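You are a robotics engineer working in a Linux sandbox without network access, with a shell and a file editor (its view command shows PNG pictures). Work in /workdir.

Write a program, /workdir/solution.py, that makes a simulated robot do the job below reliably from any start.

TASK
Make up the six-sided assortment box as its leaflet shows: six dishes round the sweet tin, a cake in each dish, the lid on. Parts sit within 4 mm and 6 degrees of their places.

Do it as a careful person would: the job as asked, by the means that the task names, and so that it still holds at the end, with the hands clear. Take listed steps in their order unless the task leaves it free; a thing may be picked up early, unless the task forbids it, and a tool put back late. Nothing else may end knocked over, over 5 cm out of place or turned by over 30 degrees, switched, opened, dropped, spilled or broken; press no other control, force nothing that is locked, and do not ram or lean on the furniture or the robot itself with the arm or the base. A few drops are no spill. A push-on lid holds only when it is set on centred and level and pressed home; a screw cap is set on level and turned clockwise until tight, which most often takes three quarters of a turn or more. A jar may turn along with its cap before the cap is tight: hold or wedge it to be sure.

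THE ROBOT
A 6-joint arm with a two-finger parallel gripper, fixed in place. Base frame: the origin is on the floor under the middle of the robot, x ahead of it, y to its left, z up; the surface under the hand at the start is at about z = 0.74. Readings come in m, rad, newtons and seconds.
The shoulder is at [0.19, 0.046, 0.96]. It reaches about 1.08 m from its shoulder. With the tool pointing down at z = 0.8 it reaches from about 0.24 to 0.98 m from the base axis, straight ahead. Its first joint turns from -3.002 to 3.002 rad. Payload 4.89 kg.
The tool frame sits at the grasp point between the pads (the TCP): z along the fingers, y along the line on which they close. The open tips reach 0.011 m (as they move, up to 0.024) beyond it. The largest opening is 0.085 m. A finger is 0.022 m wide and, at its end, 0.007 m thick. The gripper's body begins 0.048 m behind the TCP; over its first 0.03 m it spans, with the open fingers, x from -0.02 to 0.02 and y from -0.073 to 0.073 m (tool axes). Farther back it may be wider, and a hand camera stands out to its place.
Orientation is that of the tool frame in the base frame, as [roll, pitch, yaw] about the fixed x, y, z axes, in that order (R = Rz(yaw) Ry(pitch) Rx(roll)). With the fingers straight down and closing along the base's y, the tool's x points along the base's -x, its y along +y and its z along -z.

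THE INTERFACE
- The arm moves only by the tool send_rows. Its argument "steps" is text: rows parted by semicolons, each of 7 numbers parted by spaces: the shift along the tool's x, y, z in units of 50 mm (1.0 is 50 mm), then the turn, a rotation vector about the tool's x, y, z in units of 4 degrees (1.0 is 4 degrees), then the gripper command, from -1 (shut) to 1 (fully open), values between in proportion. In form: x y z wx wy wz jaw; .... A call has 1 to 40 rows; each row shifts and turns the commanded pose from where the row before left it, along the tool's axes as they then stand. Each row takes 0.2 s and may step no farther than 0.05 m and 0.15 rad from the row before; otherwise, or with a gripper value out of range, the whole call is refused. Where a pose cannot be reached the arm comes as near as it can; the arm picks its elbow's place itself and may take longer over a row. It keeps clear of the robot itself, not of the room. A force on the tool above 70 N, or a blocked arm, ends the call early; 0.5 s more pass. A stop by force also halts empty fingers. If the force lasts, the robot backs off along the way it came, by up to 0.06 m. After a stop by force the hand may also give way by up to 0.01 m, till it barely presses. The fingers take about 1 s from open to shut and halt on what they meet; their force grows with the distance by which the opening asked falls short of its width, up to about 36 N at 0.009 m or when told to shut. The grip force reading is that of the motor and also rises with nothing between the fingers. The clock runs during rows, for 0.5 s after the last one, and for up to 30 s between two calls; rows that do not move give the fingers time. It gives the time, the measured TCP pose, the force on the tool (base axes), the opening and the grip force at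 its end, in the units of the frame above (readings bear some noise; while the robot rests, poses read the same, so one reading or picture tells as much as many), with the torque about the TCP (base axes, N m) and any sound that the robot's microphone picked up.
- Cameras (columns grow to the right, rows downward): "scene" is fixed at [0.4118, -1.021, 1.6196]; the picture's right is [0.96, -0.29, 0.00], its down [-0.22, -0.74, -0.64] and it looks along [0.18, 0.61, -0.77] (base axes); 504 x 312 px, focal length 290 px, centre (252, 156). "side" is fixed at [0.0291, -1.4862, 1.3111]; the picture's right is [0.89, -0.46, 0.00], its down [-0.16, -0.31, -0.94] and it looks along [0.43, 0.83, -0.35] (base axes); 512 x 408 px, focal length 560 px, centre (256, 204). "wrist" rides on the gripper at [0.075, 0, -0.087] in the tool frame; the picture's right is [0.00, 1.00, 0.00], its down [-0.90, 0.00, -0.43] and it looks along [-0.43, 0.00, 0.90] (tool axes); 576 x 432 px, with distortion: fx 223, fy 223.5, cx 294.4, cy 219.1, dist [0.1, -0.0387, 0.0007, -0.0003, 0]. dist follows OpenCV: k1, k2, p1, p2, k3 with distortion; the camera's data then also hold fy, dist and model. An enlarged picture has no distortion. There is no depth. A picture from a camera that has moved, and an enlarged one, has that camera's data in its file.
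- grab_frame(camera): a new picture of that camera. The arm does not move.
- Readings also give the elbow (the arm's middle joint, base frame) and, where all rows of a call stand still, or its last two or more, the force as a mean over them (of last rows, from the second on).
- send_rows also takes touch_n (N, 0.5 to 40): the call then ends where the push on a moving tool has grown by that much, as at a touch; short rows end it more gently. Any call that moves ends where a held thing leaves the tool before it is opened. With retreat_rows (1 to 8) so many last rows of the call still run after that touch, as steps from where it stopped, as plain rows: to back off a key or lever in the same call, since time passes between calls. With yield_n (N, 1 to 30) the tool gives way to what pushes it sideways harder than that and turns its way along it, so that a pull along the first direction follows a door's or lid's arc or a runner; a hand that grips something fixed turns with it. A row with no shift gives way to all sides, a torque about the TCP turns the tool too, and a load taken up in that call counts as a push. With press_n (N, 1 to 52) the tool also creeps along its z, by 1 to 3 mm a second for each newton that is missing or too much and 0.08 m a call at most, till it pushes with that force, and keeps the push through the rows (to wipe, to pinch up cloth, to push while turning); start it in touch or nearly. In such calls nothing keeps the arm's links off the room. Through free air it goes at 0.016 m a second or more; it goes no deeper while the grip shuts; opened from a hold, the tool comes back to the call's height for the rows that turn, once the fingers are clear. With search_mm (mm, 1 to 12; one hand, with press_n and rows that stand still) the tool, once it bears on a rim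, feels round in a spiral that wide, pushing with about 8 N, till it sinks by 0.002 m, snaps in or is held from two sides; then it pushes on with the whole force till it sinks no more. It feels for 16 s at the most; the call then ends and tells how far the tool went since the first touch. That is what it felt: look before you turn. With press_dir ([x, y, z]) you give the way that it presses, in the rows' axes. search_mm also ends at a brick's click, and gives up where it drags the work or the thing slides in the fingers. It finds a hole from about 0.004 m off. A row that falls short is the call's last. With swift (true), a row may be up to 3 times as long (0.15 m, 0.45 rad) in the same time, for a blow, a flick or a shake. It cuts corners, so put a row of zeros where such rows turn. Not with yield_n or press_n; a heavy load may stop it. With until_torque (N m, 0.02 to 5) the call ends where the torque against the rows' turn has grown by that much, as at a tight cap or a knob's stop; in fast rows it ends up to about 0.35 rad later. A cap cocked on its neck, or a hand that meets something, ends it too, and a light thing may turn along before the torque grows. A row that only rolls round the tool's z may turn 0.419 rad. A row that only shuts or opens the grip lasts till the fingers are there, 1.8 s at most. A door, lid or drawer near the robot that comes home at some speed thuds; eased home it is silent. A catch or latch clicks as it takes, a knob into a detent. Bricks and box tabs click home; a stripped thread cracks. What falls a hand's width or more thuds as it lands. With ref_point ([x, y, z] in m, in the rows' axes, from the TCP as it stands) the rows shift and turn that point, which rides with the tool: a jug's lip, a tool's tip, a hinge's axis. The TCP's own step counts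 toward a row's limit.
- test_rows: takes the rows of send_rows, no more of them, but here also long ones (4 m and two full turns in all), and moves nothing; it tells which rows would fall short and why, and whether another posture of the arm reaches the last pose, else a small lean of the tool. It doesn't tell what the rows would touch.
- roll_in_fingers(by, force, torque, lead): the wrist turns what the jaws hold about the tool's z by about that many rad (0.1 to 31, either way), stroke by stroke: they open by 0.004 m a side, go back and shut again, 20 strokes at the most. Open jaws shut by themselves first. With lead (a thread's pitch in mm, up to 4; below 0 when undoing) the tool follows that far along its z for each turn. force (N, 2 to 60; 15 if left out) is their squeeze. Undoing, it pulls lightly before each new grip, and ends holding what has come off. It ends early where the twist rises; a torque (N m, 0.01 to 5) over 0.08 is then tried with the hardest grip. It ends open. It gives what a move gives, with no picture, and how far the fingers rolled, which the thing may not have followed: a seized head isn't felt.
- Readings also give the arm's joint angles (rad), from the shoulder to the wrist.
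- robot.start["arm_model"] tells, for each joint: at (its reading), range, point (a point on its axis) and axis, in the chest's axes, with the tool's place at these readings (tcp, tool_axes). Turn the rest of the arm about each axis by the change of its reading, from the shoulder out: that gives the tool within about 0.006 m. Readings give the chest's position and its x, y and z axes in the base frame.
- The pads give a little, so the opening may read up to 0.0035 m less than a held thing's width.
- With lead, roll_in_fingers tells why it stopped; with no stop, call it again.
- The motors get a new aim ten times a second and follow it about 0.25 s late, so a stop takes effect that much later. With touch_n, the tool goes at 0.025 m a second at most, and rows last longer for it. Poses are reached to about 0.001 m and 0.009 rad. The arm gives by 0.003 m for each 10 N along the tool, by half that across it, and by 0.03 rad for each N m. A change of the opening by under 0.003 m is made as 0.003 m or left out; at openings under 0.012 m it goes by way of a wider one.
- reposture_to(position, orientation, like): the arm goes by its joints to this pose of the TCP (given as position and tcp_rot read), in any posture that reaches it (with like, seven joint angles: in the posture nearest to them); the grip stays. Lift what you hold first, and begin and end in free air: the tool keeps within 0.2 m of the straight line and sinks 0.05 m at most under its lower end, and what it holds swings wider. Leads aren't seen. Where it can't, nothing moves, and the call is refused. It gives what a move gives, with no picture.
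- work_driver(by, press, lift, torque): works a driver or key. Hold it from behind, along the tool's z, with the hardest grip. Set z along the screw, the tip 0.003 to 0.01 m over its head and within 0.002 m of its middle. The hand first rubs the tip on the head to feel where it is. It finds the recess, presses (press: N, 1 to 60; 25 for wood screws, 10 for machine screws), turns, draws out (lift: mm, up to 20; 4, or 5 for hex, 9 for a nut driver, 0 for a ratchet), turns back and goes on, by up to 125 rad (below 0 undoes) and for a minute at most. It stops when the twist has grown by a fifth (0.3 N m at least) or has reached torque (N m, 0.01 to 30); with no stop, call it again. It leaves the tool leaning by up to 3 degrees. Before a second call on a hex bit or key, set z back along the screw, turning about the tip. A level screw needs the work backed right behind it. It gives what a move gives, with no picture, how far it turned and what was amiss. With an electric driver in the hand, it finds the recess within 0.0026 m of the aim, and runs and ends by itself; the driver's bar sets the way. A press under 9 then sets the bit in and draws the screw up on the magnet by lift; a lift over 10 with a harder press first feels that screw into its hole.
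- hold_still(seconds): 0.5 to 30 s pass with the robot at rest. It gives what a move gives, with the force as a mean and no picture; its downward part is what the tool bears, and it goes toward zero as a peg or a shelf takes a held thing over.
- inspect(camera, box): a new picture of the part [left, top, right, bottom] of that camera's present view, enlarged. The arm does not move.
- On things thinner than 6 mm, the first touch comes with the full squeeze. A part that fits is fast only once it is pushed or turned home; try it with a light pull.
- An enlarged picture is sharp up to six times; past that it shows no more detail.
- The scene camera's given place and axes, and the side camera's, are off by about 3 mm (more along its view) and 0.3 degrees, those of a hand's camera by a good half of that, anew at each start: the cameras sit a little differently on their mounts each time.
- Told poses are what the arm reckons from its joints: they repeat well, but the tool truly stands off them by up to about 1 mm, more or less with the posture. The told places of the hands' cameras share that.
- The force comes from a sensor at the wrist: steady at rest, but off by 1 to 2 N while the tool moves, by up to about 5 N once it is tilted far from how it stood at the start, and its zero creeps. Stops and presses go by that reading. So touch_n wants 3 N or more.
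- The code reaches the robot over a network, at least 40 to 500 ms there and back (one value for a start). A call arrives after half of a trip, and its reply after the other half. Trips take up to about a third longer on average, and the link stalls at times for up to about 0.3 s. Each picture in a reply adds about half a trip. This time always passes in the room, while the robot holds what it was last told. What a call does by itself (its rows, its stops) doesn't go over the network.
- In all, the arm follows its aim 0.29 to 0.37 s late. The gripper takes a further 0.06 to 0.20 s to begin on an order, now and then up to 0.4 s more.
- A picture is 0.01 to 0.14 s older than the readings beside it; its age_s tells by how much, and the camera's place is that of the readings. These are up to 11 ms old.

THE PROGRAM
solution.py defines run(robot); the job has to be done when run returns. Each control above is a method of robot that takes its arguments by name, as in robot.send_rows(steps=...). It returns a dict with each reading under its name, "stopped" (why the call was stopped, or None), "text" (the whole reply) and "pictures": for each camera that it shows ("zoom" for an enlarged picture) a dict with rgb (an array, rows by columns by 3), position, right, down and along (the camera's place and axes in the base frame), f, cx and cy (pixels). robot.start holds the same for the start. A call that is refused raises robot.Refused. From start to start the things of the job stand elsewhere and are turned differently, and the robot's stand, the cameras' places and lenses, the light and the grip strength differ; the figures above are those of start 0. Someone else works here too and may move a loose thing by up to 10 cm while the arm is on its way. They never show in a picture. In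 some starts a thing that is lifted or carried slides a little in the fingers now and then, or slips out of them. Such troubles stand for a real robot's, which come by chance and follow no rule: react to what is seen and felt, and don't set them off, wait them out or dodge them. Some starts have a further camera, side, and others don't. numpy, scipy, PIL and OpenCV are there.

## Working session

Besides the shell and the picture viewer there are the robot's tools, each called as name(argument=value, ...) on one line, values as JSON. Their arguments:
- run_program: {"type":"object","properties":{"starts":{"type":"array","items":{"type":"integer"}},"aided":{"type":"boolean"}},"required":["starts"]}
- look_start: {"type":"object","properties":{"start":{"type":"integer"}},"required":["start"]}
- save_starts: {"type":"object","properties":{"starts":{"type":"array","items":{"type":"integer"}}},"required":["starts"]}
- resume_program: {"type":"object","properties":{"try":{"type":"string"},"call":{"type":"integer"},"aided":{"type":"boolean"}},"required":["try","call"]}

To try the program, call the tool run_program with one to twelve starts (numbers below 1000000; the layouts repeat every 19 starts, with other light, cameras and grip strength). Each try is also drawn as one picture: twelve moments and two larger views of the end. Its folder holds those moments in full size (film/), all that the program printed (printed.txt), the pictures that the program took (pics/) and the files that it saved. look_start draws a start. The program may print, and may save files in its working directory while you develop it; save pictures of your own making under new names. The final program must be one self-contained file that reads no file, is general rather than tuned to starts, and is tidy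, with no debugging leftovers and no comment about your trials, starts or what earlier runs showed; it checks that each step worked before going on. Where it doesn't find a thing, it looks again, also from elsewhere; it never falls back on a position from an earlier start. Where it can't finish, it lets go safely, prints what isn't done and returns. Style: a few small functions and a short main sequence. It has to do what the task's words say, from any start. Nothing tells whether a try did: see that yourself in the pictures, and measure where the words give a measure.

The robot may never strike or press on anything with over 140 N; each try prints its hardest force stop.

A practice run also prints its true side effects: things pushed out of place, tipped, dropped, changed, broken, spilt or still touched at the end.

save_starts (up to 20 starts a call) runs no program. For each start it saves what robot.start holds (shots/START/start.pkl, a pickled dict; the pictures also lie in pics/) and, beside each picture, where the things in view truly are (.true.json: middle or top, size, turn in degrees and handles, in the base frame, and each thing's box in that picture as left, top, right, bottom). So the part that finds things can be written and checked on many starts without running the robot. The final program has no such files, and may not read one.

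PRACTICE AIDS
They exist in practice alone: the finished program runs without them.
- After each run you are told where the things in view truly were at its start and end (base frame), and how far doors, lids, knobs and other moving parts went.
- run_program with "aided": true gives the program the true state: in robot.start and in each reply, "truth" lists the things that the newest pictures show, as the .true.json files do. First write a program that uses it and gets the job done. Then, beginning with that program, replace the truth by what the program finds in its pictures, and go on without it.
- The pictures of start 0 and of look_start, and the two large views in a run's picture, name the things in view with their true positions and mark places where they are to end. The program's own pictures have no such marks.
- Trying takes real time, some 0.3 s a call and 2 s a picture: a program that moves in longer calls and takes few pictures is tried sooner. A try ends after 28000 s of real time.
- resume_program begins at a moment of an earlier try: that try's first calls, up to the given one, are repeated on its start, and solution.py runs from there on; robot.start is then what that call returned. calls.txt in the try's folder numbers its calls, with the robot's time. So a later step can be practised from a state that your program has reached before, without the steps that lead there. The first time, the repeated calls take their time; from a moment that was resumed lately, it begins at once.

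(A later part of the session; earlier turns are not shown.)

```bash
cd /workdir && cat src/c_arm.py src/d_bench.py
```

```text
# ---------------------------------------------------------------- the arm

SHOULDER = np.array([0.06, 0.0, 0.96])          # on the first joint's axis
CAMERA = np.array([0.075, 0.0, -0.087])         # in the tool frame
WIDE = 0.085
TURNS = np.arange(24) * math.pi / 12


class Pose(namedtuple('Pose', 'p heading lean roll', defaults=(0.0, 0.0))):
    """The TCP's place. The fingers point down, leaning toward the heading, and close across it,
    along a line that rises by roll."""

    @classmethod
    def of(cls, p, R):
        return cls(p, math.atan2(-R[0, 1], R[1, 1]), math.atan2(-R[2, 0], -R[2, 2]), math.asin(R[2, 1])).unwound()

    @property
    def R(self):
        (ch, sh), (cl, sl), (cr, sr) = ((math.cos(angle), math.sin(angle)) for angle in self[1:])
        level = np.array([[ch, -sh * cr, sh * sr], [sh, ch * cr, -ch * sr], [0, sr, cr]])
        return level @ [[-cl, 0, sl], [0, 1, 0], [-sl, 0, -cl]]

    def shifted(self, by):
        return self._replace(p=self.p + by)

    def posture(self):
        """The span of upper arm and forearm, and the angle of the last joint."""
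        _, y, z = self.R.T
        wrist = self.p - 0.242 * z - SHOULDER
        first = math.atan2(wrist[1], wrist[0]) - math.asin(min(1.0, 0.134 / math.hypot(*wrist[:2])))
        side = np.array([-math.sin(first), math.cos(first), 0])
        flat = side - z * (z @ side)
        flat /= np.linalg.norm(flat)
        ahead = np.cross(z, flat)
        last = math.atan2(y @ ahead, y @ flat)
        last += 2 * math.pi * round((first - self.heading - last) / (2 * math.pi))
        return np.linalg.norm(wrist - 0.1 * ahead - 0.134 * side), last

    def unwound(self):
        """The same pose, with the heading counted so that the last joint is within half a turn."""
        return self._replace(heading=self.heading + 2 * math.pi * round(self.posture()[1] / (2 * math.pi)))

    def reachable(self, spare=0.0):
        span, last = self.posture()
        return 0.25 < span < 0.808 - spare and abs(last) < 2.98 - 15 * spare

    def within_reach(self, pull=0.0):
        """The pose drawn toward the robot by pull, and as much further as the arm needs."""
        inward = -bearing(math.atan2(self.p[1], self.p[0] - SHOULDER[0]))
        pose = self.shifted(inward * pull)
        for _ in range(4):
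            pose = pose.shifted(inward * max(0.0, pose.posture()[0] - 0.808))
        return pose


def between(start, goal, step, turning=0.125):
    """Poses from start (left out) to goal."""
    count = max(1, math.ceil(np.linalg.norm(goal.p - start.p) / step),
                math.ceil(math.dist(start[1:], goal[1:]) / turning))
    return [Pose(*(a + (b - a) * k / count for a, b in zip(start, goal))) for k in range(1, count + 1)]


def tip_reach(gap):
    """How far the fingertips lie beyond the TCP."""
    return math.sqrt(0.0571 ** 2 - (gap / 2 - 0.0049) ** 2) - 0.0325


def hand_spheres(gap):
    """The hand as balls (x, y, z, radius) in the tool frame."""
    tip, half = tip_reach(gap), gap / 2
    finger = [(x * 0.0075, half + 0.0035, tip - 0.0035, 0.0035) for x in (-1, 1)]
    finger += [(x * 0.0045, half + 0.0065, tip - back, 0.0065) for x in (-1, 1) for back in (0.011, 0.024)]
    finger += [(0, half + 0.012, tip - 0.045, 0.014), (0, 0.053, -0.045, 0.021), (0, 0.053, -0.075, 0.021)]
    middle = [(0, 0, -0.07, 0.022), (0, 0, -0.125, 0.04), (0, 0, -0.18, 0.045), (0, 0, -0.24, 0.06),
              (0.083, 0, -0.094, 0.027), (0.05, 0, -0.1, 0.02), (-0.043, 0, -0.095, 0.025)]
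    return np.concatenate([finger, np.array(finger) * [1, -1, 1, 1], middle])


def prism(outline, top):
    """An upright convex body without a bottom, as planes (normal, offset)."""
    normals = side_normals(outline)
    return np.vstack([np.c_[normals, (normals * outline).sum(1)], [*UP, top]])


def solids(thing):
    """The part as convex bodies: the walls of a hollow one, else all of it."""
    outline, top = thing.shape.outline, thing.shape.top
    bodies = [prism(outline, top)]
    if thing.kind in ('base', 'dish'):
        inward = side_normals(outline) * (0.009 if thing.kind == 'base' else WALL)
        bodies = [prism(np.array([a, b, b - step, a - step]), top)
                  for a, b, step in zip(outline, np.roll(outline, -1, 0), inward)]
    if thing.kind == 'lid':
        bodies.append(prism(SHAPES['knob'].outline, SHAPES['knob'].top))
    return [np.c_[body[:, :3] @ thing.R.T, body[:, 3] + body[:, :3] @ thing.R.T @ thing.p] for body in bodies]


class Obstacles:
    """The table, the tall things on it and some parts."""

    def __init__(self, tall, things):
        bodies = [[[*UP, TABLE - 0.002]]] + [prism(*entry) for entry in tall] + sum(map(solids, things), [])
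        self.planes, self.firsts = np.concatenate(bodies), np.cumsum([0] + [len(body) for body in bodies[:-1]])

    def clearance(self, pose, spheres):
        beyond = (pose.p + spheres[:, :3] @ pose.R.T) @ self.planes[:, :3].T - self.planes[:, 3]
        return (np.maximum.reduceat(beyond, self.firsts, axis=1) - spheres[:, 3:]).min()


def route(start, goal, spheres, obstacles, step):
    """Up, across and down: the lowest way that keeps clear, bent toward the robot if that helps."""
    margin = min(0.013, *(obstacles.clearance(pose.shifted(UP * 0.04), spheres) - 0.002 for pose in (start, goal)))
    low = max(start.p[2], goal.p[2])
    for z, pull in itertools.product(np.arange(low, max(low, 1.1) + 0.01, 0.01), (0.0, 0.06, 0.12)):
        first, last = (pose.shifted(UP * (z - pose.p[2])) for pose in (start, goal))
        across = [first] + between(first, last, step / (1 + 4 * pull))
        across = [pose.within_reach(pull * math.sin(math.pi * k / (len(across) - 1))) for k, pose in enumerate(across)]
        if all(obstacles.clearance(pose, spheres) >= margin for pose in across):
            return across + [goal]
    raise Trouble('there is no free way for the hand')


class Arm:
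    """Sends poses as rows and keeps track of the commanded pose."""

    def __init__(self, robot):
        self.robot, self.gap = robot, WIDE
        self.take(robot.start, anew=True)

    def take(self, reply, anew=False):
        self.now = reply
        self.p, self.R = np.array(reply['position'], float), Rotation.from_euler('xyz', reply['tcp_rot']).as_matrix()
        if anew:
            self.aim, self.pose = (self.p, self.R), Pose.of(self.p, self.R)

    def send(self, poses, **options):
        """Runs one row for each pose. Returns why the rows were stopped, if they were."""
        for first in range(0, len(poses), 40):
            rows = []
            for pose in poses[first:first + 40]:
                p, R = self.aim
                rows.append([*R.T @ (pose.p - p) / 0.05, *Rotation.from_matrix(R.T @ pose.R).as_rotvec(degrees=True) / 4,
                             2 * self.gap / WIDE - 1])
                self.aim, self.pose = (pose.p, pose.R), pose
            steps = '; '.join(' '.join(f'{value:.5f}' for value in row) for row in rows)
            reply = self.robot.send_rows(steps=steps, **options)
            self.take(reply, anew=bool(reply['stopped']) or 'press_n' in options)
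            if reply['stopped']:
                return reply['stopped']
        return None

    def follow(self, goals, step=0.047, **options):
        poses = [self.pose]
        for goal in goals:
            poses += between(poses[-1], goal, step)
        return self.send(poses[1:] + poses[-1:], **options)

    def move(self, goals, step=0.047):
        """A move through free air."""
        stopped = self.follow(goals, step)
        if stopped:
            raise Trouble(f'the move was stopped: {stopped}')
        self.take(self.now, anew=True)

    def grip(self, gap):
        """Opens or shuts the fingers, and returns when they have come to rest."""
        self.gap = gap
        self.send([self.pose])
        for _ in range(6):
            before = self.now['finger_gap']
            if not self.send([self.pose]) and abs(self.now['finger_gap'] - before) < 0.0008:
                return

    def holds_something(self):
        return self.now['finger_gap'] > 0.0012 and self.now['finger_force'] > 0.7

    def picture(self, points=None):
        """An undistorted wrist picture, enlarged to take in the points if there are any."""
        box = [0, 0, 576, 432]
        if points is not None:
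            lens = self.robot.start['pictures']['wrist']
            local = ((points - self.p) @ self.R - CAMERA) @ np.array([[0, 1, 0], [-0.903, 0, -0.43], [-0.43, 0, 0.903]]).T
            slopes = local[:, :2] / np.maximum(local[:, 2:], 0.01)
            square = (slopes ** 2).sum(1, keepdims=True).clip(0, 2)
            bulge = 1 + lens['dist'][0] * square + lens['dist'][1] * square ** 2
            pixels = [lens['cx'], lens['cy']] + lens['f'] * slopes * bulge
            box = [*pixels.min(0).clip(0, [556, 412]), *pixels.max(0).clip(20, [576, 432])]
        return self.robot.inspect(camera='wrist', box=[int(v) for v in box])['pictures']['zoom']

    def fingers(self):
        """The corners of each finger's end."""
        gap = self.now['finger_gap']
        corners = np.array(list(itertools.product((-0.012, 0.012), (gap / 2 - 0.001, gap / 2 + 0.012),
                                                  (tip_reach(gap) + 0.001, -0.04))))
        return [self.p + (corners * [1, side, 1]) @ self.R.T for side in (-1, 1)]


# ---------------------------------------------------------------- looking round

# Where the parts belong, in the base's axes and in the leaflet's order.
PLACES = ([Thing.upright('dish', 0.070 * bearing(k * SIXTH) + FLOOR * UP, k * SIXTH) for k in range(6)]
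          + [Thing.upright('tin', FLOOR * UP)]
          + [Thing.upright(CAKES[k % 3], 0.075 * bearing(k * SIXTH) + (FLOOR + WALL) * UP, k * SIXTH) for k in range(6)]
          + [Thing.upright('lid', 0.012 * UP)])


def disc(middle, radius, top=0.0):
    return np.concatenate([middle + regular(8, radius) + UP * z for z in (0, top)])


def azimuth(p):
    return math.atan2(p[1] - SHOULDER[1], p[0] - SHOULDER[0])


def matches(thing, other, shift=0.0025, turned=0.06):
    """Whether two parts lie alike."""
    yaw = abs(wrap(thing.yaw - other.yaw, thing.shape.period)) if thing.kind in ('dish', *CAKES) else 0
    return apart(thing.p, other.p) < shift and abs(thing.top - other.top) < 0.006 and yaw < turned


def seems_there(view, part):
    """Judges by colour alone. Something may lie on a dish, so it only has to cover the red base."""
    if part.kind == 'dish':
        return share_of(view, part, {'red': 1}) < 0.1
    return share_of(view, part, part.shape.tones) > 0.55


class Bench:
    """The arm, what is known about the things on the table, and the ways of finding out."""

    def __init__(self, robot):
        self.arm = Arm(robot)
        self.tone = table_tone([robot.start['pictures']['wrist']])
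        self.mount = np.zeros(6)
        self.base = self.table = None
        self.loose = []         # parts that are not yet in their places
        self.packed = {}        # parts in their places, by step, in the base's axes
        self.held = None        # the part in the fingers, in the tool's axes
        self.origin = None      # where that part was taken from
        self.misses = []        # where a part seemed to be and was not
        self.failures = Counter()       # goes that did not work out, by step

    def in_box(self, kind=None):
        return [part.carried(self.base) for part in self.packed.values() if kind in (None, part.kind)]

    def next_step(self):
        return next((step for step in range(len(PLACES)) if step not in self.packed), None)

    def of_kind(self, kind):
        return [thing for thing in self.loose if thing.kind == kind]

    def forget(self, thing):
        self.loose = [other for other in self.loose if other.kind != thing.kind or apart(other.p, thing.p) > 0.035]

    def note(self, thing):
        self.forget(thing)
        self.loose.append(thing)

    def pack(self, step, thing):
        self.forget(thing)
        self.packed[step] = thing.seen_from(self.base)

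    def missed(self, thing):
        return sum(miss.kind == thing.kind and apart(miss.p, thing.p) < 0.02 for miss in self.misses)

    def ground(self, kind, p):
        """The height at which a part stands there."""
        within = outside(self.base.outline, p) < 0
        return TABLE + within * next(place.p[2] for place in PLACES if place.kind == kind)

    def obstacles(self, but=None):
        return Obstacles(self.table.tall, [thing for thing in (self.base, *self.loose, *self.in_box()) if thing is not but])

    def travel(self, goal):
        spheres = hand_spheres(self.arm.gap)
        if self.held:
            rim = self.held.place(self.held.shape.edges.point[::2, 0] * [1, 1, 0])
            spheres = np.concatenate([spheres, np.c_[rim, np.zeros(len(rim))]])
        step = 0.03 if self.held else 0.042
        self.arm.move(route(self.arm.pose, goal, spheres, self.obstacles(), step), step + 0.005)

    def view(self, points=None):
        view = View(self.arm.picture(points), self.tone, self.mount)
        for finger in self.arm.fingers():
            view.hide(finger)
        return view

    def look_over(self, middle, radius, height):
        """Two views of a disc: from as nearly straight above as the arm can reach, and from beside that."""
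        obstacles, spheres, options = self.obstacles(), hand_spheres(WIDE), []
        for heading, lean, side in itertools.product(TURNS, (0, -0.15, -0.3, -0.45, 0.15), (-0.4, 0.4)):
            eye = middle + UP * height - bearing(heading) * max(0, radius - (0.32 - lean) * height)
            wanted = Pose(eye - Pose(eye, heading, lean).R @ CAMERA, heading, lean).unwound()
            first = wanted.within_reach()
            beside = first.shifted(first.R[:, 1] * side * height)
            second = beside.within_reach()
            if all(abs(pose.posture()[1]) < 2.95 and obstacles.clearance(pose, spheres) > 0.015 for pose in (first, second)):
                cost = (60 * apart(first.p, wanted.p) + 30 * apart(second.p, beside.p) + 3 * abs(lean)
                        + 0.3 * abs(first.heading - self.arm.pose.heading) + apart(second.p, SHOULDER))
                options.append((cost, len(options), first, second))
        if not options:
            raise Trouble('the camera cannot get over the place')
        self.arm.gap, views = WIDE, []
        for pose in min(options)[2:]:
            self.travel(pose)
            views.append(self.view(disc(middle, radius, 0.05)))
        return views

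    def sweep(self, azimuths):
        """Wide views from high over the table."""
        arm, views = self.arm, []
        arm.gap = WIDE
        high = arm.pose.shifted(UP * (1.12 - arm.pose.p[2]))
        arm.move([pose.within_reach() for pose in between(arm.pose, high, 0.04)])
        for angle in sorted(azimuths, reverse=azimuth(arm.p) > np.mean(azimuths)):
            arm.move([Pose(SHOULDER + 0.68 * bearing(angle) + 0.16 * UP, angle + math.pi / 2, -0.15).unwound()])
            views.append(self.view())
        return views

    def find_base(self):
        """Finds the base, and learns from it how the camera sits on the hand."""
        scene = self.arm.robot.grab_frame(camera='scene')['pictures']['scene']
        seen = spot([View(scene, table_tone([scene]), np.zeros(6))], 'base', (0.5, 0), 0.7, 0.008, least=0.4)
        for azimuths in [[azimuth(base.p)] for base in seen[:1]] + [np.arange(-1.5, 1.6, 0.3)]:
            for base in spot(self.sweep(azimuths), 'base', (0.4, 0), 0.8, 0.004):
                views = []
                for turned, z in ((1.9, 0.97), (0, 0.97), (-1.9, 0.97), (-1.9, 0.87), (0, 0.87)):
                    pose = Pose(np.array([*base.p[:2], z]), azimuth(base.p) + turned)
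                    self.arm.move([pose.unwound().within_reach()])
                    views.append(self.view(disc(base.p, 0.155)))
                mount, base, error = fit_mount(views, base)
                if error < 0.6:
                    self.mount, self.base = mount, base
                    return
        raise Trouble('the base was not found')

    def refind_base(self):
        """Looks into the box from above, notes where its base stands and returns the views."""
        for radius, height in ((0.15, 0.30), (0.27, 0.42), (0.15, 0.30)):
            views = self.look_over(self.base.p, radius, height)
            base, share = fit(views, self.base, ON_TABLE)
            if share > 0.55 and radius < 0.2:
                self.base = base
                return views
            for base in spot(views, 'base', self.base.p, 0.3, 0.003, tones={**dict.fromkeys(TONES, 1), 'table': 0})[:1]:
                self.base = Thing.upright('base', base.p, self.base.yaw + wrap(base.yaw - self.base.yaw, SIXTH))
        raise Trouble('the base is not where it was')

    def review(self, newest=None):
        """Checks the latest layer of parts in the box. What is not seen in its place counts as loose
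        again, but for an older part whose place shows the right colour."""
        views = self.refind_base()
        latest = PLACES[max(self.packed, default=0)].kind
        for step, part in list(self.packed.items()):
            if part.kind != latest and not {part.kind, latest} <= set(CAKES):
                continue
            part, place = part.carried(self.base), PLACES[step].carried(self.base)
            seen = settle(views, part._replace(kind='knob') if part.kind == 'lid' else part, place.p[2])
            if seen and matches(seen, place, *() if step == newest else (0.0032, 0.08)):
                self.packed[step] = seen.seen_from(self.base)
            elif seen or step == newest or not seems_there(views[0], part):
                del self.packed[step]
                self.note(seen or part)
        return views

    def survey(self, shift=0.0):
        """Maps the table afresh and lists the loose parts."""
        inside = self.review() if self.table else None
        views = self.sweep(azimuth(self.base.p) + shift + np.arange(-2.5, 3) * 0.28)
        self.table = TableMap(views, self.table.tall if self.table else [])
        if not self.table.tall:
            self.table.find_tall(views, self.base)
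        lids, self.loose = self.of_kind('lid'), []
        for kind in ('dish', 'tin', *CAKES, 'lid'):
            wanted = sum(place.kind == kind for step, place in enumerate(PLACES) if step not in self.packed)
            name, cell = {'lid': 'knob'}.get(kind, kind), 0.004 if kind == 'dish' else 0.003
            strays = self.locate(inside, kind, self.base.p, 0.15) if inside and wanted else []
            hidden = [thing.outline for thing in [self.base, *strays]]
            found = spot(views, name, self.table.outline.mean(0), 0.8, cell, hidden,
                         least={'knob': 0.15, 'tin': 0.25, 'dish': 0.5}.get(name, 0.4))
            found = [thing._replace(kind=kind) for thing in found
                     if outside(self.base.outline, thing.p) > 0 and self.table.open_at(thing.p)]
            found = sorted(strays + found, key=self.missed)
            self.loose += found[:wanted] if kind != 'lid' else []
        for lid in found[:3 * wanted]:
            if lids and apart(lid.p, lids[0].p) < 0.015 and (self.in_box('tin') or self.of_kind('tin')):
                self.note(lids[0])
            if self.of_kind('lid') or self.examine(lid):
                break

    def locate(self, views, kind, middle, span):
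        """The loose parts of one kind that a pair of views shows round a place, exactly as they lie."""
        name, packed, foot = {'lid': 'knob'}.get(kind, kind), self.in_box(kind), self.ground(kind, middle)
        guesses = spot(views[:1], name, middle, span, 0.002 if kind == 'dish' else 0.001,
                       [part.outline for part in packed], foot, 0.35)[:3]
        if kind == 'dish':
            guesses += spot_rims(views[0].without_rims(packed), middle, span, foot + 0.01)[:6]
        things = [settle(views, guess, self.ground(kind, guess.p)) for guess in guesses]
        return distinct(views[0], [thing for thing in things if thing], packed)

    def examine(self, rough):
        """Looks at a loose part from above, more widely if it is not there. Returns it as it really
        lies, or None. Of parts that lie on each other it takes the upper one."""
        radius, height = {'lid': (0.15, 0.30), 'dish': (0.09, 0.23)}.get(rough.kind, (0.05, 0.22))
        middle, wider = rough.p, 0.0
        for _ in range(3):
            views = self.look_over(middle, radius + wider, height + wider)
            found = self.locate(views, rough.kind, middle, radius + wider + 0.02)
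            self.forget(rough)
            found.sort(key=lambda thing: 5 * (thing.top - self.ground(thing.kind, thing.p)) - apart(thing.p, middle))
            for thing in found:
                self.note(thing)
            if found and not wider and apart(found[-1].p, middle) < 0.03:
                if rough.kind == 'lid' and not self.in_box('tin'):
                    for tin in spot(views, 'tin', middle, 0.14, 0.002)[:1]:
                        self.note(tin)
                return found[-1]
            if wider and not found:
                break
            middle, wider = (found[-1].p, 0.0) if found else (middle, 0.11)
        self.misses.append(rough)
        return None

    def find(self, place):
        """The handiest loose part for a place, exactly as it lies."""
        def bother(thing):
            return (self.missed(thing), outside(self.base.outline, thing.p) > 0.04,
                    apart(thing.p, place.p) + 5 * max(0, apart(thing.p, SHOULDER) - 0.82))

        for shift in (None, 0.0, 0.14, -0.07):
            if shift is not None:
                self.survey(shift)
            known = self.of_kind(place.kind)
            thing = self.examine(min(known, key=bother)) if known else None
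            if thing:
                return thing
        raise Trouble(f'no {place.kind} was found')
```

```bash
cd /workdir && cat src/e_steps.py dev/debug.py
```

```text
# ---------------------------------------------------------------- picking and placing

# Height of the fingertips over the part's foot; openings to come down with, to hold with and to let go with.
Grip = namedtuple('Grip', 'tips wide shut loose')
GRIPS = {'dish': Grip(0.0065, 0.026, 0.0, 0.015), 'tin': Grip(0.027, 0.080, 0.053, 0.070),
         'lid': Grip(0.055, 0.055, 0.018, 0.042), **{cake: Grip(0.018, 0.060, 0.041, 0.052) for cake in CAKES}}
CARRY = 0.045           # a carried part's height over the table
TOUCH = 4.0             # newtons
PAD = 0.006             # from a fingertip to the middle of what it holds
LEANS = (0, 0.12, -0.12, 0.24, -0.24, 0.36, -0.36, 0.48, -0.48, 0.6, -0.6, 0.72, -0.72, -0.84)


def alike(goal):
    """All the ways round in which a part looks the same."""
    return [goal.turned(yaw) for yaw in np.arange(0, 6.28, goal.shape.period or math.pi / 6)]


def holds(thing, any_wall):
    """Poses for taking the part, each with a cost. A dish goes into the box by its short wall."""
    grip = GRIPS[thing.kind]
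    spots = [(np.zeros(3), heading - thing.yaw, 0.0, 0.0) for heading in TURNS]
    if thing.kind == 'dish':
        spots = []
        for wall, normal in enumerate(side_normals(WEDGE)):
            middle = (WEDGE[wall] + WEDGE[wall - 3]) / 2 - normal * (WALL / 2 + 0.0008)
            for along, side in itertools.product([0] if wall == 2 else any_wall * [-0.02, 0, 0.02], (-1, 1)):
                spots.append((middle + along * np.cross(UP, normal), math.atan2(normal[1], normal[0]) + side * math.pi / 2,
                              side * FLARE, 30 * abs(along)))
    for (point, heading, roll, cost), lean in itertools.product(spots, LEANS):
        pad = Pose(point + UP * (grip.tips + PAD + 0.011 * abs(math.sin(lean))), heading, lean, roll)
        yield Pose.of(thing.place(pad.p + pad.R[:, 2] * (PAD - tip_reach(grip.shut))), thing.R @ pad.R), cost


def pose_for(held, goal):
    """The pose of the hand that brings the held part to the goal."""
    R = goal.R @ held.R.T
    return Pose.of(goal.p - R @ held.p, R)


def plan(bench, thing, goals, any_wall=False):
    """The best hold on the part, with the one of the goals to take it to. None if nothing works."""
    grip, obstacles, others = GRIPS[thing.kind], bench.obstacles(), bench.obstacles(thing)
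    shutting = np.concatenate([hand_spheres(gap) for gap in np.linspace(grip.shut, grip.wide, 4)])

    def awkwardness(pose, gap):
        if not (pose.reachable(0.006) and pose.shifted(UP * 0.06).reachable()):
            return math.inf
        room = obstacles.clearance(pose, hand_spheres(gap))
        return 6 * abs(pose.lean) + 12 * abs(pose.roll) + 400 * max(0, 0.008 - room) if room > 0.0005 else math.inf

    best, least = None, math.inf
    takes = [(cost + awkwardness(take, grip.wide) + 0.15 * abs(take.heading - bench.arm.pose.heading), take)
             for take, cost in holds(thing, any_wall) if others.clearance(take, shutting) > 0]
    for first, take in sorted(takes, key=lambda entry: entry[0]):
        held = thing.seen_from(take)
        for goal in goals if first < least else []:
            put = pose_for(held, goal)
            cost = first + awkwardness(put, grip.loose) + 0.3 * abs(put.heading - take.heading)
            if cost < least:
                best, least = (take, goal), cost
    return best


def in_fingers(bench, view=None):
    """Whether the held part is still there. A cake is held too lightly to be felt, so it is looked at."""
    thing = bench.held.carried(bench.arm)
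    if thing.kind in CAKES:
        return seems_there(view or bench.view(thing.body(0.012)), thing.nudged([0, 0, -0.004, 0, 0, 0]))
    return bench.arm.holds_something()


def fit_round(view, thing, pads):
    """Fits a round part between the pads, where it was or, if that shows better, where it has slid to."""
    still, share = fit([view], thing, (1.5, 0.7, 1, 5, 10, 0), pivot=pads)
    if share < 0.55 or math.dist(still.p, thing.p) > 0.0018:
        still, share = thing, 0.6
    slid, better = fit([view], thing._replace(p=thing.p + 0.005 * pads.R[:, 2]), (3, 0.7, 2, 5, 10, 0), COARSE, pads)
    return slid if better > share + 0.1 else still


def see_held(bench, also=()):
    """Checks that the part is still in the fingers and notes how it sits there. Returns the view,
    and whether the part was seen well."""
    arm = bench.arm
    thing, share = bench.held.carried(arm), 1.0
    view = bench.view(np.concatenate([thing.body(0.012), *also]))
    if not in_fingers(bench, view):
        raise Trouble(f'the {thing.kind} is not in the fingers')
    pads = Thing('pads', arm.p + arm.R[:, 2] * (tip_reach(arm.gap) - PAD), arm.R)
    if thing.kind == 'dish':
        dish, share = fit([view], thing, (3, 0.5, 1.5, 15, 50, 10), COARSE, pads)
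        thing = dish if share > 0.55 else thing
    elif thing.kind == 'tin':
        thing = fit_round(view, thing, pads)
    elif thing.kind == 'lid':
        thing = fit_round(view, thing._replace(kind='knob'), pads)._replace(kind='lid')
        lid, fitting = fit([view], thing, (0, 0, 0, 5, 15, 20), (0.003, 0.001), pads)
        thing = lid if fitting > 0.4 else thing
    bench.held = thing.seen_from(arm)
    if thing.kind != 'lid':
        view.hide(thing.body(0.002))
    return view, share > 0.55


def pick_up(bench, thing, take):
    arm, grip = bench.arm, GRIPS[thing.kind]
    target = thing._replace(kind='knob') if thing.kind == 'lid' else thing
    arm.gap = grip.wide
    bench.travel(take.shifted(thing.R[:, 2] * (target.shape.top - grip.tips + 0.014)))
    spread = (1.5, 1.5, 1.5, 15, 15, 10) if thing.kind == 'dish' else (0.6, 0.6, 3, 0, 0, 0)
    seen, share = fit([bench.view(target.body(0.015))], target, spread)
    if share < (0.7 if thing.kind == 'dish' and thing.tilt > 0.02 else 0.45):
        bench.misses.append(thing)
        if bench.missed(thing) < 3:
            raise Trouble(f'the {thing.kind} no longer lies where it was')
        seen = target
    seen = seen._replace(kind=thing.kind)
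    take = pose_for(thing.seen_from(take), seen)
    if arm.follow([take], 0.005, touch_n=TOUCH) and arm.p[2] > take.p[2] + 0.002:
        raise Trouble(f'the fingers met something on the way to the {thing.kind}')
    arm.grip(grip.shut - 0.001 * (thing.kind in CAKES) * min(2, bench.failures[bench.next_step()] // 2))
    if thing.kind == 'dish' and arm.now['finger_gap'] > WALL + 0.0015:
        arm.grip(grip.wide)
        raise Trouble('the fingers caught more than the dish')
    bench.forget(thing)
    bench.held, bench.origin = seen.seen_from(arm), seen
    arm.move([take.shifted(UP * 0.006), take.shifted(UP * max(0.03, TABLE + CARRY - seen.p[2]))], 0.015)
    see_held(bench)


def let_go(bench):
    """Opens the fingers and lifts them clear. Returns the part where it was left."""
    arm = bench.arm
    thing, bench.held = bench.held.carried(arm), None
    bench.note(thing)
    arm.grip(GRIPS[thing.kind].loose)
    arm.move([arm.pose.shifted(UP * 0.045).within_reach()], 0.015)
    return thing


def lower(bench, goal, slack=0.002):
    """Lowers the held part to the goal, feeling for a touch. Tells whether it got there."""
    pose = pose_for(bench.held, goal)
    bench.arm.follow([pose], 0.003, touch_n=TOUCH)
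    return bench.arm.p[2] - pose.p[2] < slack


def set_aside(bench, thing):
    """Moves a part to a free place on the table that is in easy reach."""
    bench.survey()
    bench.note(thing)
    table, size = bench.table, thing.shape.size
    free = table.bare & (outside(table.outline, table.grid) < 0)
    for other in [bench.base, *bench.loose]:
        free &= outside(other.outline, table.grid) > 0
    room = cv2.distanceTransform(np.uint8(free), cv2.DIST_L2, 5) * table.CELL
    reach = np.linalg.norm((table.grid - SHOULDER)[..., :2], axis=-1)
    cost = (np.linalg.norm(table.grid - thing.p, axis=-1) + 9 * np.maximum(0, size + 0.04 - room)
            + 9 * np.maximum(0, abs(reach - 0.63) - 0.15) + 99 * (room < size + 0.01))
    x, y, _ = table.grid[np.unravel_index(cost.argmin(), cost.shape)]
    way = plan(bench, thing, [Thing.upright(thing.kind, [x, y, TABLE], yaw) for yaw in thing.yaw + TURNS[::2]], True)
    if not way or cost.min() > 99:
        raise Trouble(f'the {thing.kind} cannot be moved aside')
    take, goal = way
    pick_up(bench, thing, take)
    bench.origin = goal
    bench.travel(pose_for(bench.held, goal).shifted(UP * 0.03))
    see_held(bench)
    lower(bench, goal)
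    let_go(bench)


def roomiest(bench, goal):
    """The dish shifted to where it passes the base's wall and its neighbours with most room."""
    shifts = level_grid((0, 0), 0.003, 0.00025, 0).reshape(-1, 1, 3)
    corners = goal.outline + shifts
    room = -outside(bench.base.place(regular(6, 0.109)), corners).max(1)
    for other in bench.in_box():
        normals = side_normals(other.outline)
        room = np.minimum(room, (corners @ normals.T - (normals * other.outline).sum(1)).min(1).max(1))
    best = (room - 0.05 * np.linalg.norm(shifts[:, 0], axis=1)).argmax()
    return goal._replace(p=goal.p + shifts[best, 0])


def seat(bench, place, step):
    """Brings the held part over its place in the box, and down into it."""
    arm = bench.arm
    for _ in range(4):
        bench.travel(pose_for(bench.held, place.carried(bench.base)).shifted(UP * 0.03))
        view, seen = see_held(bench, [bench.base.body(0.005)])
        base, share = fit([view], bench.base, (1.5, 1.5, 0, 0, 0, 12))
        if share < 0.4 or not seen:
            raise Trouble('the base is not where it was' if seen else f'the {place.kind} hangs askew in the fingers')
        bench.base = base
        goal = place.carried(base)
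        entry = roomiest(bench, goal).nudged([0, 0, 0.0005, 0, 0, 0]) if goal.kind == 'dish' else goal
        arm.move([pose_for(bench.held, entry).shifted(UP * 0.028)])
        if lower(bench, entry, 0.005):
            if goal.kind == 'dish':
                lower(bench, goal.nudged([0.0008, -0.001 * (0 < step < 5), -0.0005, 0, 0, 0]))
            if goal.kind == 'lid':
                arm.send([arm.pose] * 10, press_n=12, press_dir=list(-arm.R[2]))
            return let_go(bench)
        arm.move([arm.pose.shifted(UP * 0.008)])
    raise Trouble(f'the {place.kind} does not go down into its place')


def free_hand(bench):
    """Sets down what the fingers still hold, where it came from if they can get there, and lifts them."""
    arm = bench.arm
    if bench.held:
        arm.grip(arm.gap)
        thing = bench.held.carried(arm)
        goal = Thing.upright(thing.kind, [*thing.p[:2], bench.ground(thing.kind, thing.p)], thing.yaw)
        with contextlib.suppress(Trouble):
            if in_fingers(bench):
                bench.travel(pose_for(bench.held, bench.origin).shifted(UP * 0.03))
                goal = bench.origin
        if in_fingers(bench):
            lower(bench, goal)
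            arm.grip(GRIPS[thing.kind].loose)
        bench.held = None
        bench.note(goal)
    arm.follow([arm.pose.shifted(UP * 0.05).within_reach()], 0.02)


# ---------------------------------------------------------------- the job

def move_in(bench, step):
    """One go at a step: clears the way for its part, or finds it in its place already, or packs it."""
    place = PLACES[step].carried(bench.base)
    for lid in bench.of_kind('lid') if place.kind != 'lid' else []:
        if apart(lid.p, bench.base.p) < 0.22 and apart((lid := bench.find(lid)).p, bench.base.p) < 0.22:
            return set_aside(bench, lid)
    thing = bench.find(place)
    place = PLACES[step].carried(bench.base)
    way = plan(bench, thing, alike(place))
    lids = [lid for lid in bench.of_kind('lid') if lid is not thing and outside(lid.outline, thing.p) < 0.05 * (not way)]
    if thing.kind != 'lid' and matches(thing, place):
        bench.pack(step, thing)
    elif lids:
        set_aside(bench, bench.find(lids[0]))
    elif not way or thing.kind == 'lid' and thing.tilt > 0.03:
        set_aside(bench, thing)
    else:
        pick_up(bench, thing, way[0])
        bench.pack(step, seat(bench, way[1].seen_from(bench.base), step))
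        bench.review(step)


def pack_all(bench):
    """Works through the steps in their order, whatever slips or is moved on the way."""
    goes, upset = Counter(), False
    while (step := bench.next_step()) is not None:
        goes[step] += 1
        if goes[step] > 14:
            raise Trouble(f'the {PLACES[step].kind} could not be put in its place')
        try:
            if upset:
                free_hand(bench)
                bench.review()
            upset = False
            move_in(bench, bench.next_step())
        except Trouble as trouble:
            print(f'Part {step + 1}: {trouble}.')
            bench.failures[step] += 1
            upset = True


def run(robot):
    bench = Bench(robot)
    try:
        bench.find_base()
        bench.survey()
        leaflet = max(bench.table.tall, key=lambda entry: entry[1])[0]
        bench.base = min(alike(bench.base), key=lambda base: apart(leaflet.mean(0), base.place([0.1, 0, 0])))
        pack_all(bench)
    except Trouble as trouble:
        free_hand(bench)
        print(f'Not done: {trouble}. Still to pack:',
              ', '.join(place.kind for step, place in enumerate(PLACES) if step not in bench.packed))


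# ================= DEBUG (dev only)
import os, sys, traceback, pickle, time
np.set_printoptions(precision=1, suppress=True, linewidth=200)
_LOG = open('log.txt', 'w'); _N = [0]; _Q = [None]; DROP = {} #DROP
_B = [None]
def _log(*a): print('%6.1f' % (_B[0].arm.now['t'] if _B[0] else 0), *a, file=_LOG, flush=True)
def _t(th): return 'None' if th is None else '%s(%.1f %.1f z%.1f y%.1f t%.1f)' % (th.kind, *(th.p - [0, 0, TABLE]) * 1e3, math.degrees(th.yaw), math.degrees(th.tilt))
def _p(p): return '[%.0f %.0f z%.1f h%.2f l%.2f r%.2f]' % (*(p.p - [0, 0, TABLE]) * 1e3, *p[1:])
_init = Bench.__init__
def _i(self, robot): _init(self, robot); _B[0] = self
Bench.__init__ = _i
_view = Bench.view
def _v(self, points=None):
    v = _view(self, points); _N[0] += 1; v.n = _N[0]; v.im = np.uint8(v.rgb).copy()
    pickle.dump(dict(pic=dict(rgb=np.uint8(v.rgb), position=v.told, right=v.told_axes[:, 0], down=v.told_axes[:, 1], along=v.told_axes[:, 2], f=v.f, cx=v.middle[0] + .5, cy=v.middle[1] + .5),
                     tone=self.tone, mount=self.mount, p=self.arm.p, R=self.arm.R, gap=self.arm.now['finger_gap'], fingers=self.arm.fingers(), held=self.held and tuple(self.held), base=self.base and tuple(self.base),
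                     packed={k: tuple(x) for k, x in self.packed.items()}, truth=self.arm.now.get('truth'), who=sys._getframe(1).f_code.co_name), open('v%03d.pkl' % v.n, 'wb'))
    return v
Bench.view = _v
_fit = fit
def fit(views, guess, spread, *a, **k):
    th, q = _fit(views, guess, spread, *a, **k); view = views[0]
    if _Q[0] is not None: _Q[0].append(q); return th, q
    d = th.seen_from(guess)
    _log('  fit#%d' % view.n, sys._getframe(1).f_code.co_name, _t(th), 'q%.2f' % q, 'd', d.p * 1e3, np.degrees(Rotation.from_matrix(d.R).as_rotvec()))
    cv2.polylines(view.im, [np.int32(view.pixels(th.place(th.shape.outline + UP * th.shape.face)).clip(-9999, 9999) * 16)], True, (0, 0, 255), 1, cv2.LINE_AA, 4)
    for p in trace(view, th, 0.001).pixel: cv2.circle(view.im, tuple(np.int32(p)), 1, (0, 255, 255), -1)
    cv2.imwrite('d%03d.jpg' % view.n, np.uint8(view.im * (0.7 + 0.3 * view.clear[..., None]))[..., ::-1])
    return th, q
_rp = read_pattern
def read_pattern(view, cake):
    th = _rp(view, cake); return th
_send = Arm.send
def _s(self, poses, **o):
    r = _send(self, poses, **o); g = poses[-1]
    _log('   send', len(poses), _p(g), 'gap %.0f/%.1f F%.1f' % (self.gap * 1e3, self.now['finger_gap'] * 1e3, self.now['finger_force']), 'err', (self.p - g.p) * 1e3, Rotation.from_matrix(self.R @ g.R.T).as_rotvec() * 1e3, 'f', np.array(self.now['ft_force']), o or '', 'STOP ' + r if r else '', self.now.get('sound') or self.now.get('sounds') or '')
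    if r or o.get('press_n') or 'sound' in self.now['text'] or 'hear' in self.now['text']: _log('   text', ' | '.join(l for l in self.now['text'].split('\n') if not l.startswith(('position', 'tcp_rot', 'joint', 'elbow', 'chest', 't:', 'finger'))))
    return r
Arm.send = _s
def _wrap(name, owner=None):
    f = getattr(owner, name) if owner else globals()[name]
    def show(x): return _t(x) if isinstance(x, Thing) else _p(x) if isinstance(x, Pose) else '(' + ', '.join(show(y) for y in x) + ')' if isinstance(x, tuple) else str(x) if isinstance(x, (int, float, str, bool, np.bool_)) or x is None else '.'
    def g(*a, **k):
        _log('>', name, *(show(x) for x in a[1:])); t0 = time.process_time()
        try: r = f(*a, **k)
        except Trouble as e: _log('!', name, e); raise
        if r is not None or name in ('plan', 'examine'): _log('<', name, show(r), 'cpu %.1f' % (time.process_time() - t0))
        if name == 'survey': _log('  loose', ' '.join(_t(x) for x in a[0].loose), 'tall', [(np.round(o.mean(0)[:2], 2).tolist(), h) for o, h in a[0].table.tall])
        return r
    setattr(owner, name, g) if owner else globals().__setitem__(name, g)
for _n in ('plan', 'pick_up', 'set_aside', 'seat', 'check', 'move_in', 'let_go', 'lower', 'roomiest', 'free_hand', 'put_down'):
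    if _n in globals(): _wrap(_n)
for _n in ('survey', 'examine', 'find_base', 'review'): _wrap(_n, Bench)
_settle = settle
def settle(views, guess, ground):
    _Q[0] = []; view = views[0]
    th = _settle(views, guess, ground); qs = _Q[0]; _Q[0] = None
    _log('  settle#%d' % view.n, sys._getframe(1).f_code.co_name, _t(guess), '->', _t(th), ' '.join('%.2f' % q for q in qs))
    if th:
        cv2.polylines(view.im, [np.int32(view.pixels(th.place(th.shape.outline + UP * th.shape.face)).clip(-9999, 9999) * 16)], True, (0, 0, 255), 1, cv2.LINE_AA, 4)
    cv2.imwrite('d%03d.jpg' % view.n, np.uint8(view.im * (0.7 + 0.3 * view.clear[..., None]))[..., ::-1])
    return th
# forced drops, to practise the recovery
_follow = Arm.follow; _dropped = {}
def _f(self, goals, step=0.047, **o):
    b = _B[0]; names = [sys._getframe(k).f_code.co_name for k in (1, 2, 3)]
    if DROP and b.held and names[1] == 'travel' and names[2] in ('seat', 'set_aside') and len(goals) > 6:
        key = (len(b.packed), b.held.kind); rng = np.random.default_rng(int(abs(self.p[0]) * 1e7))
        kind = 'cake' if b.held.kind in CAKES else b.held.kind
        if key not in _dropped and rng.random() < DROP.get(kind, 0):
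            _dropped[key] = 1
            k = int(len(goals) * (rng.uniform(0.6, 1) if rng.random() < 0.8 else rng.uniform(0.1, 0.6)))
            poses = [self.pose]
            for goal in goals: poses += between(poses[-1], goal, step)
            k = min(k + len(poses) - len(goals) - 1, 36); poses = (poses[1:] + poses[-1:] * 3)[:k + 2]; rows = []
            for i, pose in enumerate(poses):
                p, R = self.aim; gap = self.gap + (0.028 if i >= k - 1 else 0)
                rows.append([*R.T @ (pose.p - p) / 0.05, *Rotation.from_matrix(R.T @ pose.R).as_rotvec(degrees=True) / 4, min(1, 2 * gap / WIDE - 1)])
                self.aim, self.pose = (pose.p, pose.R), pose
            self.take(self.robot.send_rows(steps='; '.join(' '.join(f'{v:.5f}' for v in row) for row in rows)), anew=True)
            _log('DROP', _t(b.held.carried(self)))
            return 'forced drop'
        _dropped.setdefault(key, 0)
    return _follow(self, goals, step, **o)
Arm.follow = _f
_run = run
def run(robot):
    try: _run(robot)
    except Exception: _log(traceback.format_exc()); raise
    finally:
        print('t', round(_B[0].arm.now['t']), 'views', _N[0], 'packed', len(_B[0].packed))
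        if 'truth' in robot.start: _score(robot)
def _score(robot):
    tr = robot.grab_frame(camera='wrist')['truth']; tr = tr['things'] if isinstance(tr, dict) else tr
    base = [t for t in tr if t['name'].endswith('base')]
    if not base: return
    b = Thing.upright('base', [*base[0]['centre'][:2], TABLE], _B[0].base.yaw + wrap(math.radians(base[0]['yaw'] + 90) - _B[0].base.yaw, SIXTH)); out = []
    for place in PLACES:
        g = place.carried(b); c = [t for t in tr if place.kind in t['name']]
        if not c: out.append(place.kind[0] + '?'); continue
        t = min(c, key=lambda t: apart(t['centre'], g.p))
        out.append('%s%.1f/%.0f' % (place.kind[0], apart(t['centre'], g.p) * 1e3, 0 if place.kind == 'tin' else abs(wrap(t['yaw'] - base[0]['yaw'], 60))))
    print('err', ' '.join(out))
Cake grip: asked 41 mm (F~1 N) holds fine and has only tiny flicker, no dents (32 cycles); force reading then useless for presence -> use picture.
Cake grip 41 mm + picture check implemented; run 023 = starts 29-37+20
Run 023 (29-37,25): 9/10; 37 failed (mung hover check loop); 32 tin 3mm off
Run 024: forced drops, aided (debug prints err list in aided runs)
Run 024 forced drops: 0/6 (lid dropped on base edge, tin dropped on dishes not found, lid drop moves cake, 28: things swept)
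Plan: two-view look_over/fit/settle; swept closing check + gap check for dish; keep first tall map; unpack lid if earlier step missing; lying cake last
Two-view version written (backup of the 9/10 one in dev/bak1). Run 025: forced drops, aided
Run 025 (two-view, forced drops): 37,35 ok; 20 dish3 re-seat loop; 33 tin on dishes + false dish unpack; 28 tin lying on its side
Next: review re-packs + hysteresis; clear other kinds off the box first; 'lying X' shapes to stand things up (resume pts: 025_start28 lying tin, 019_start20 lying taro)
```

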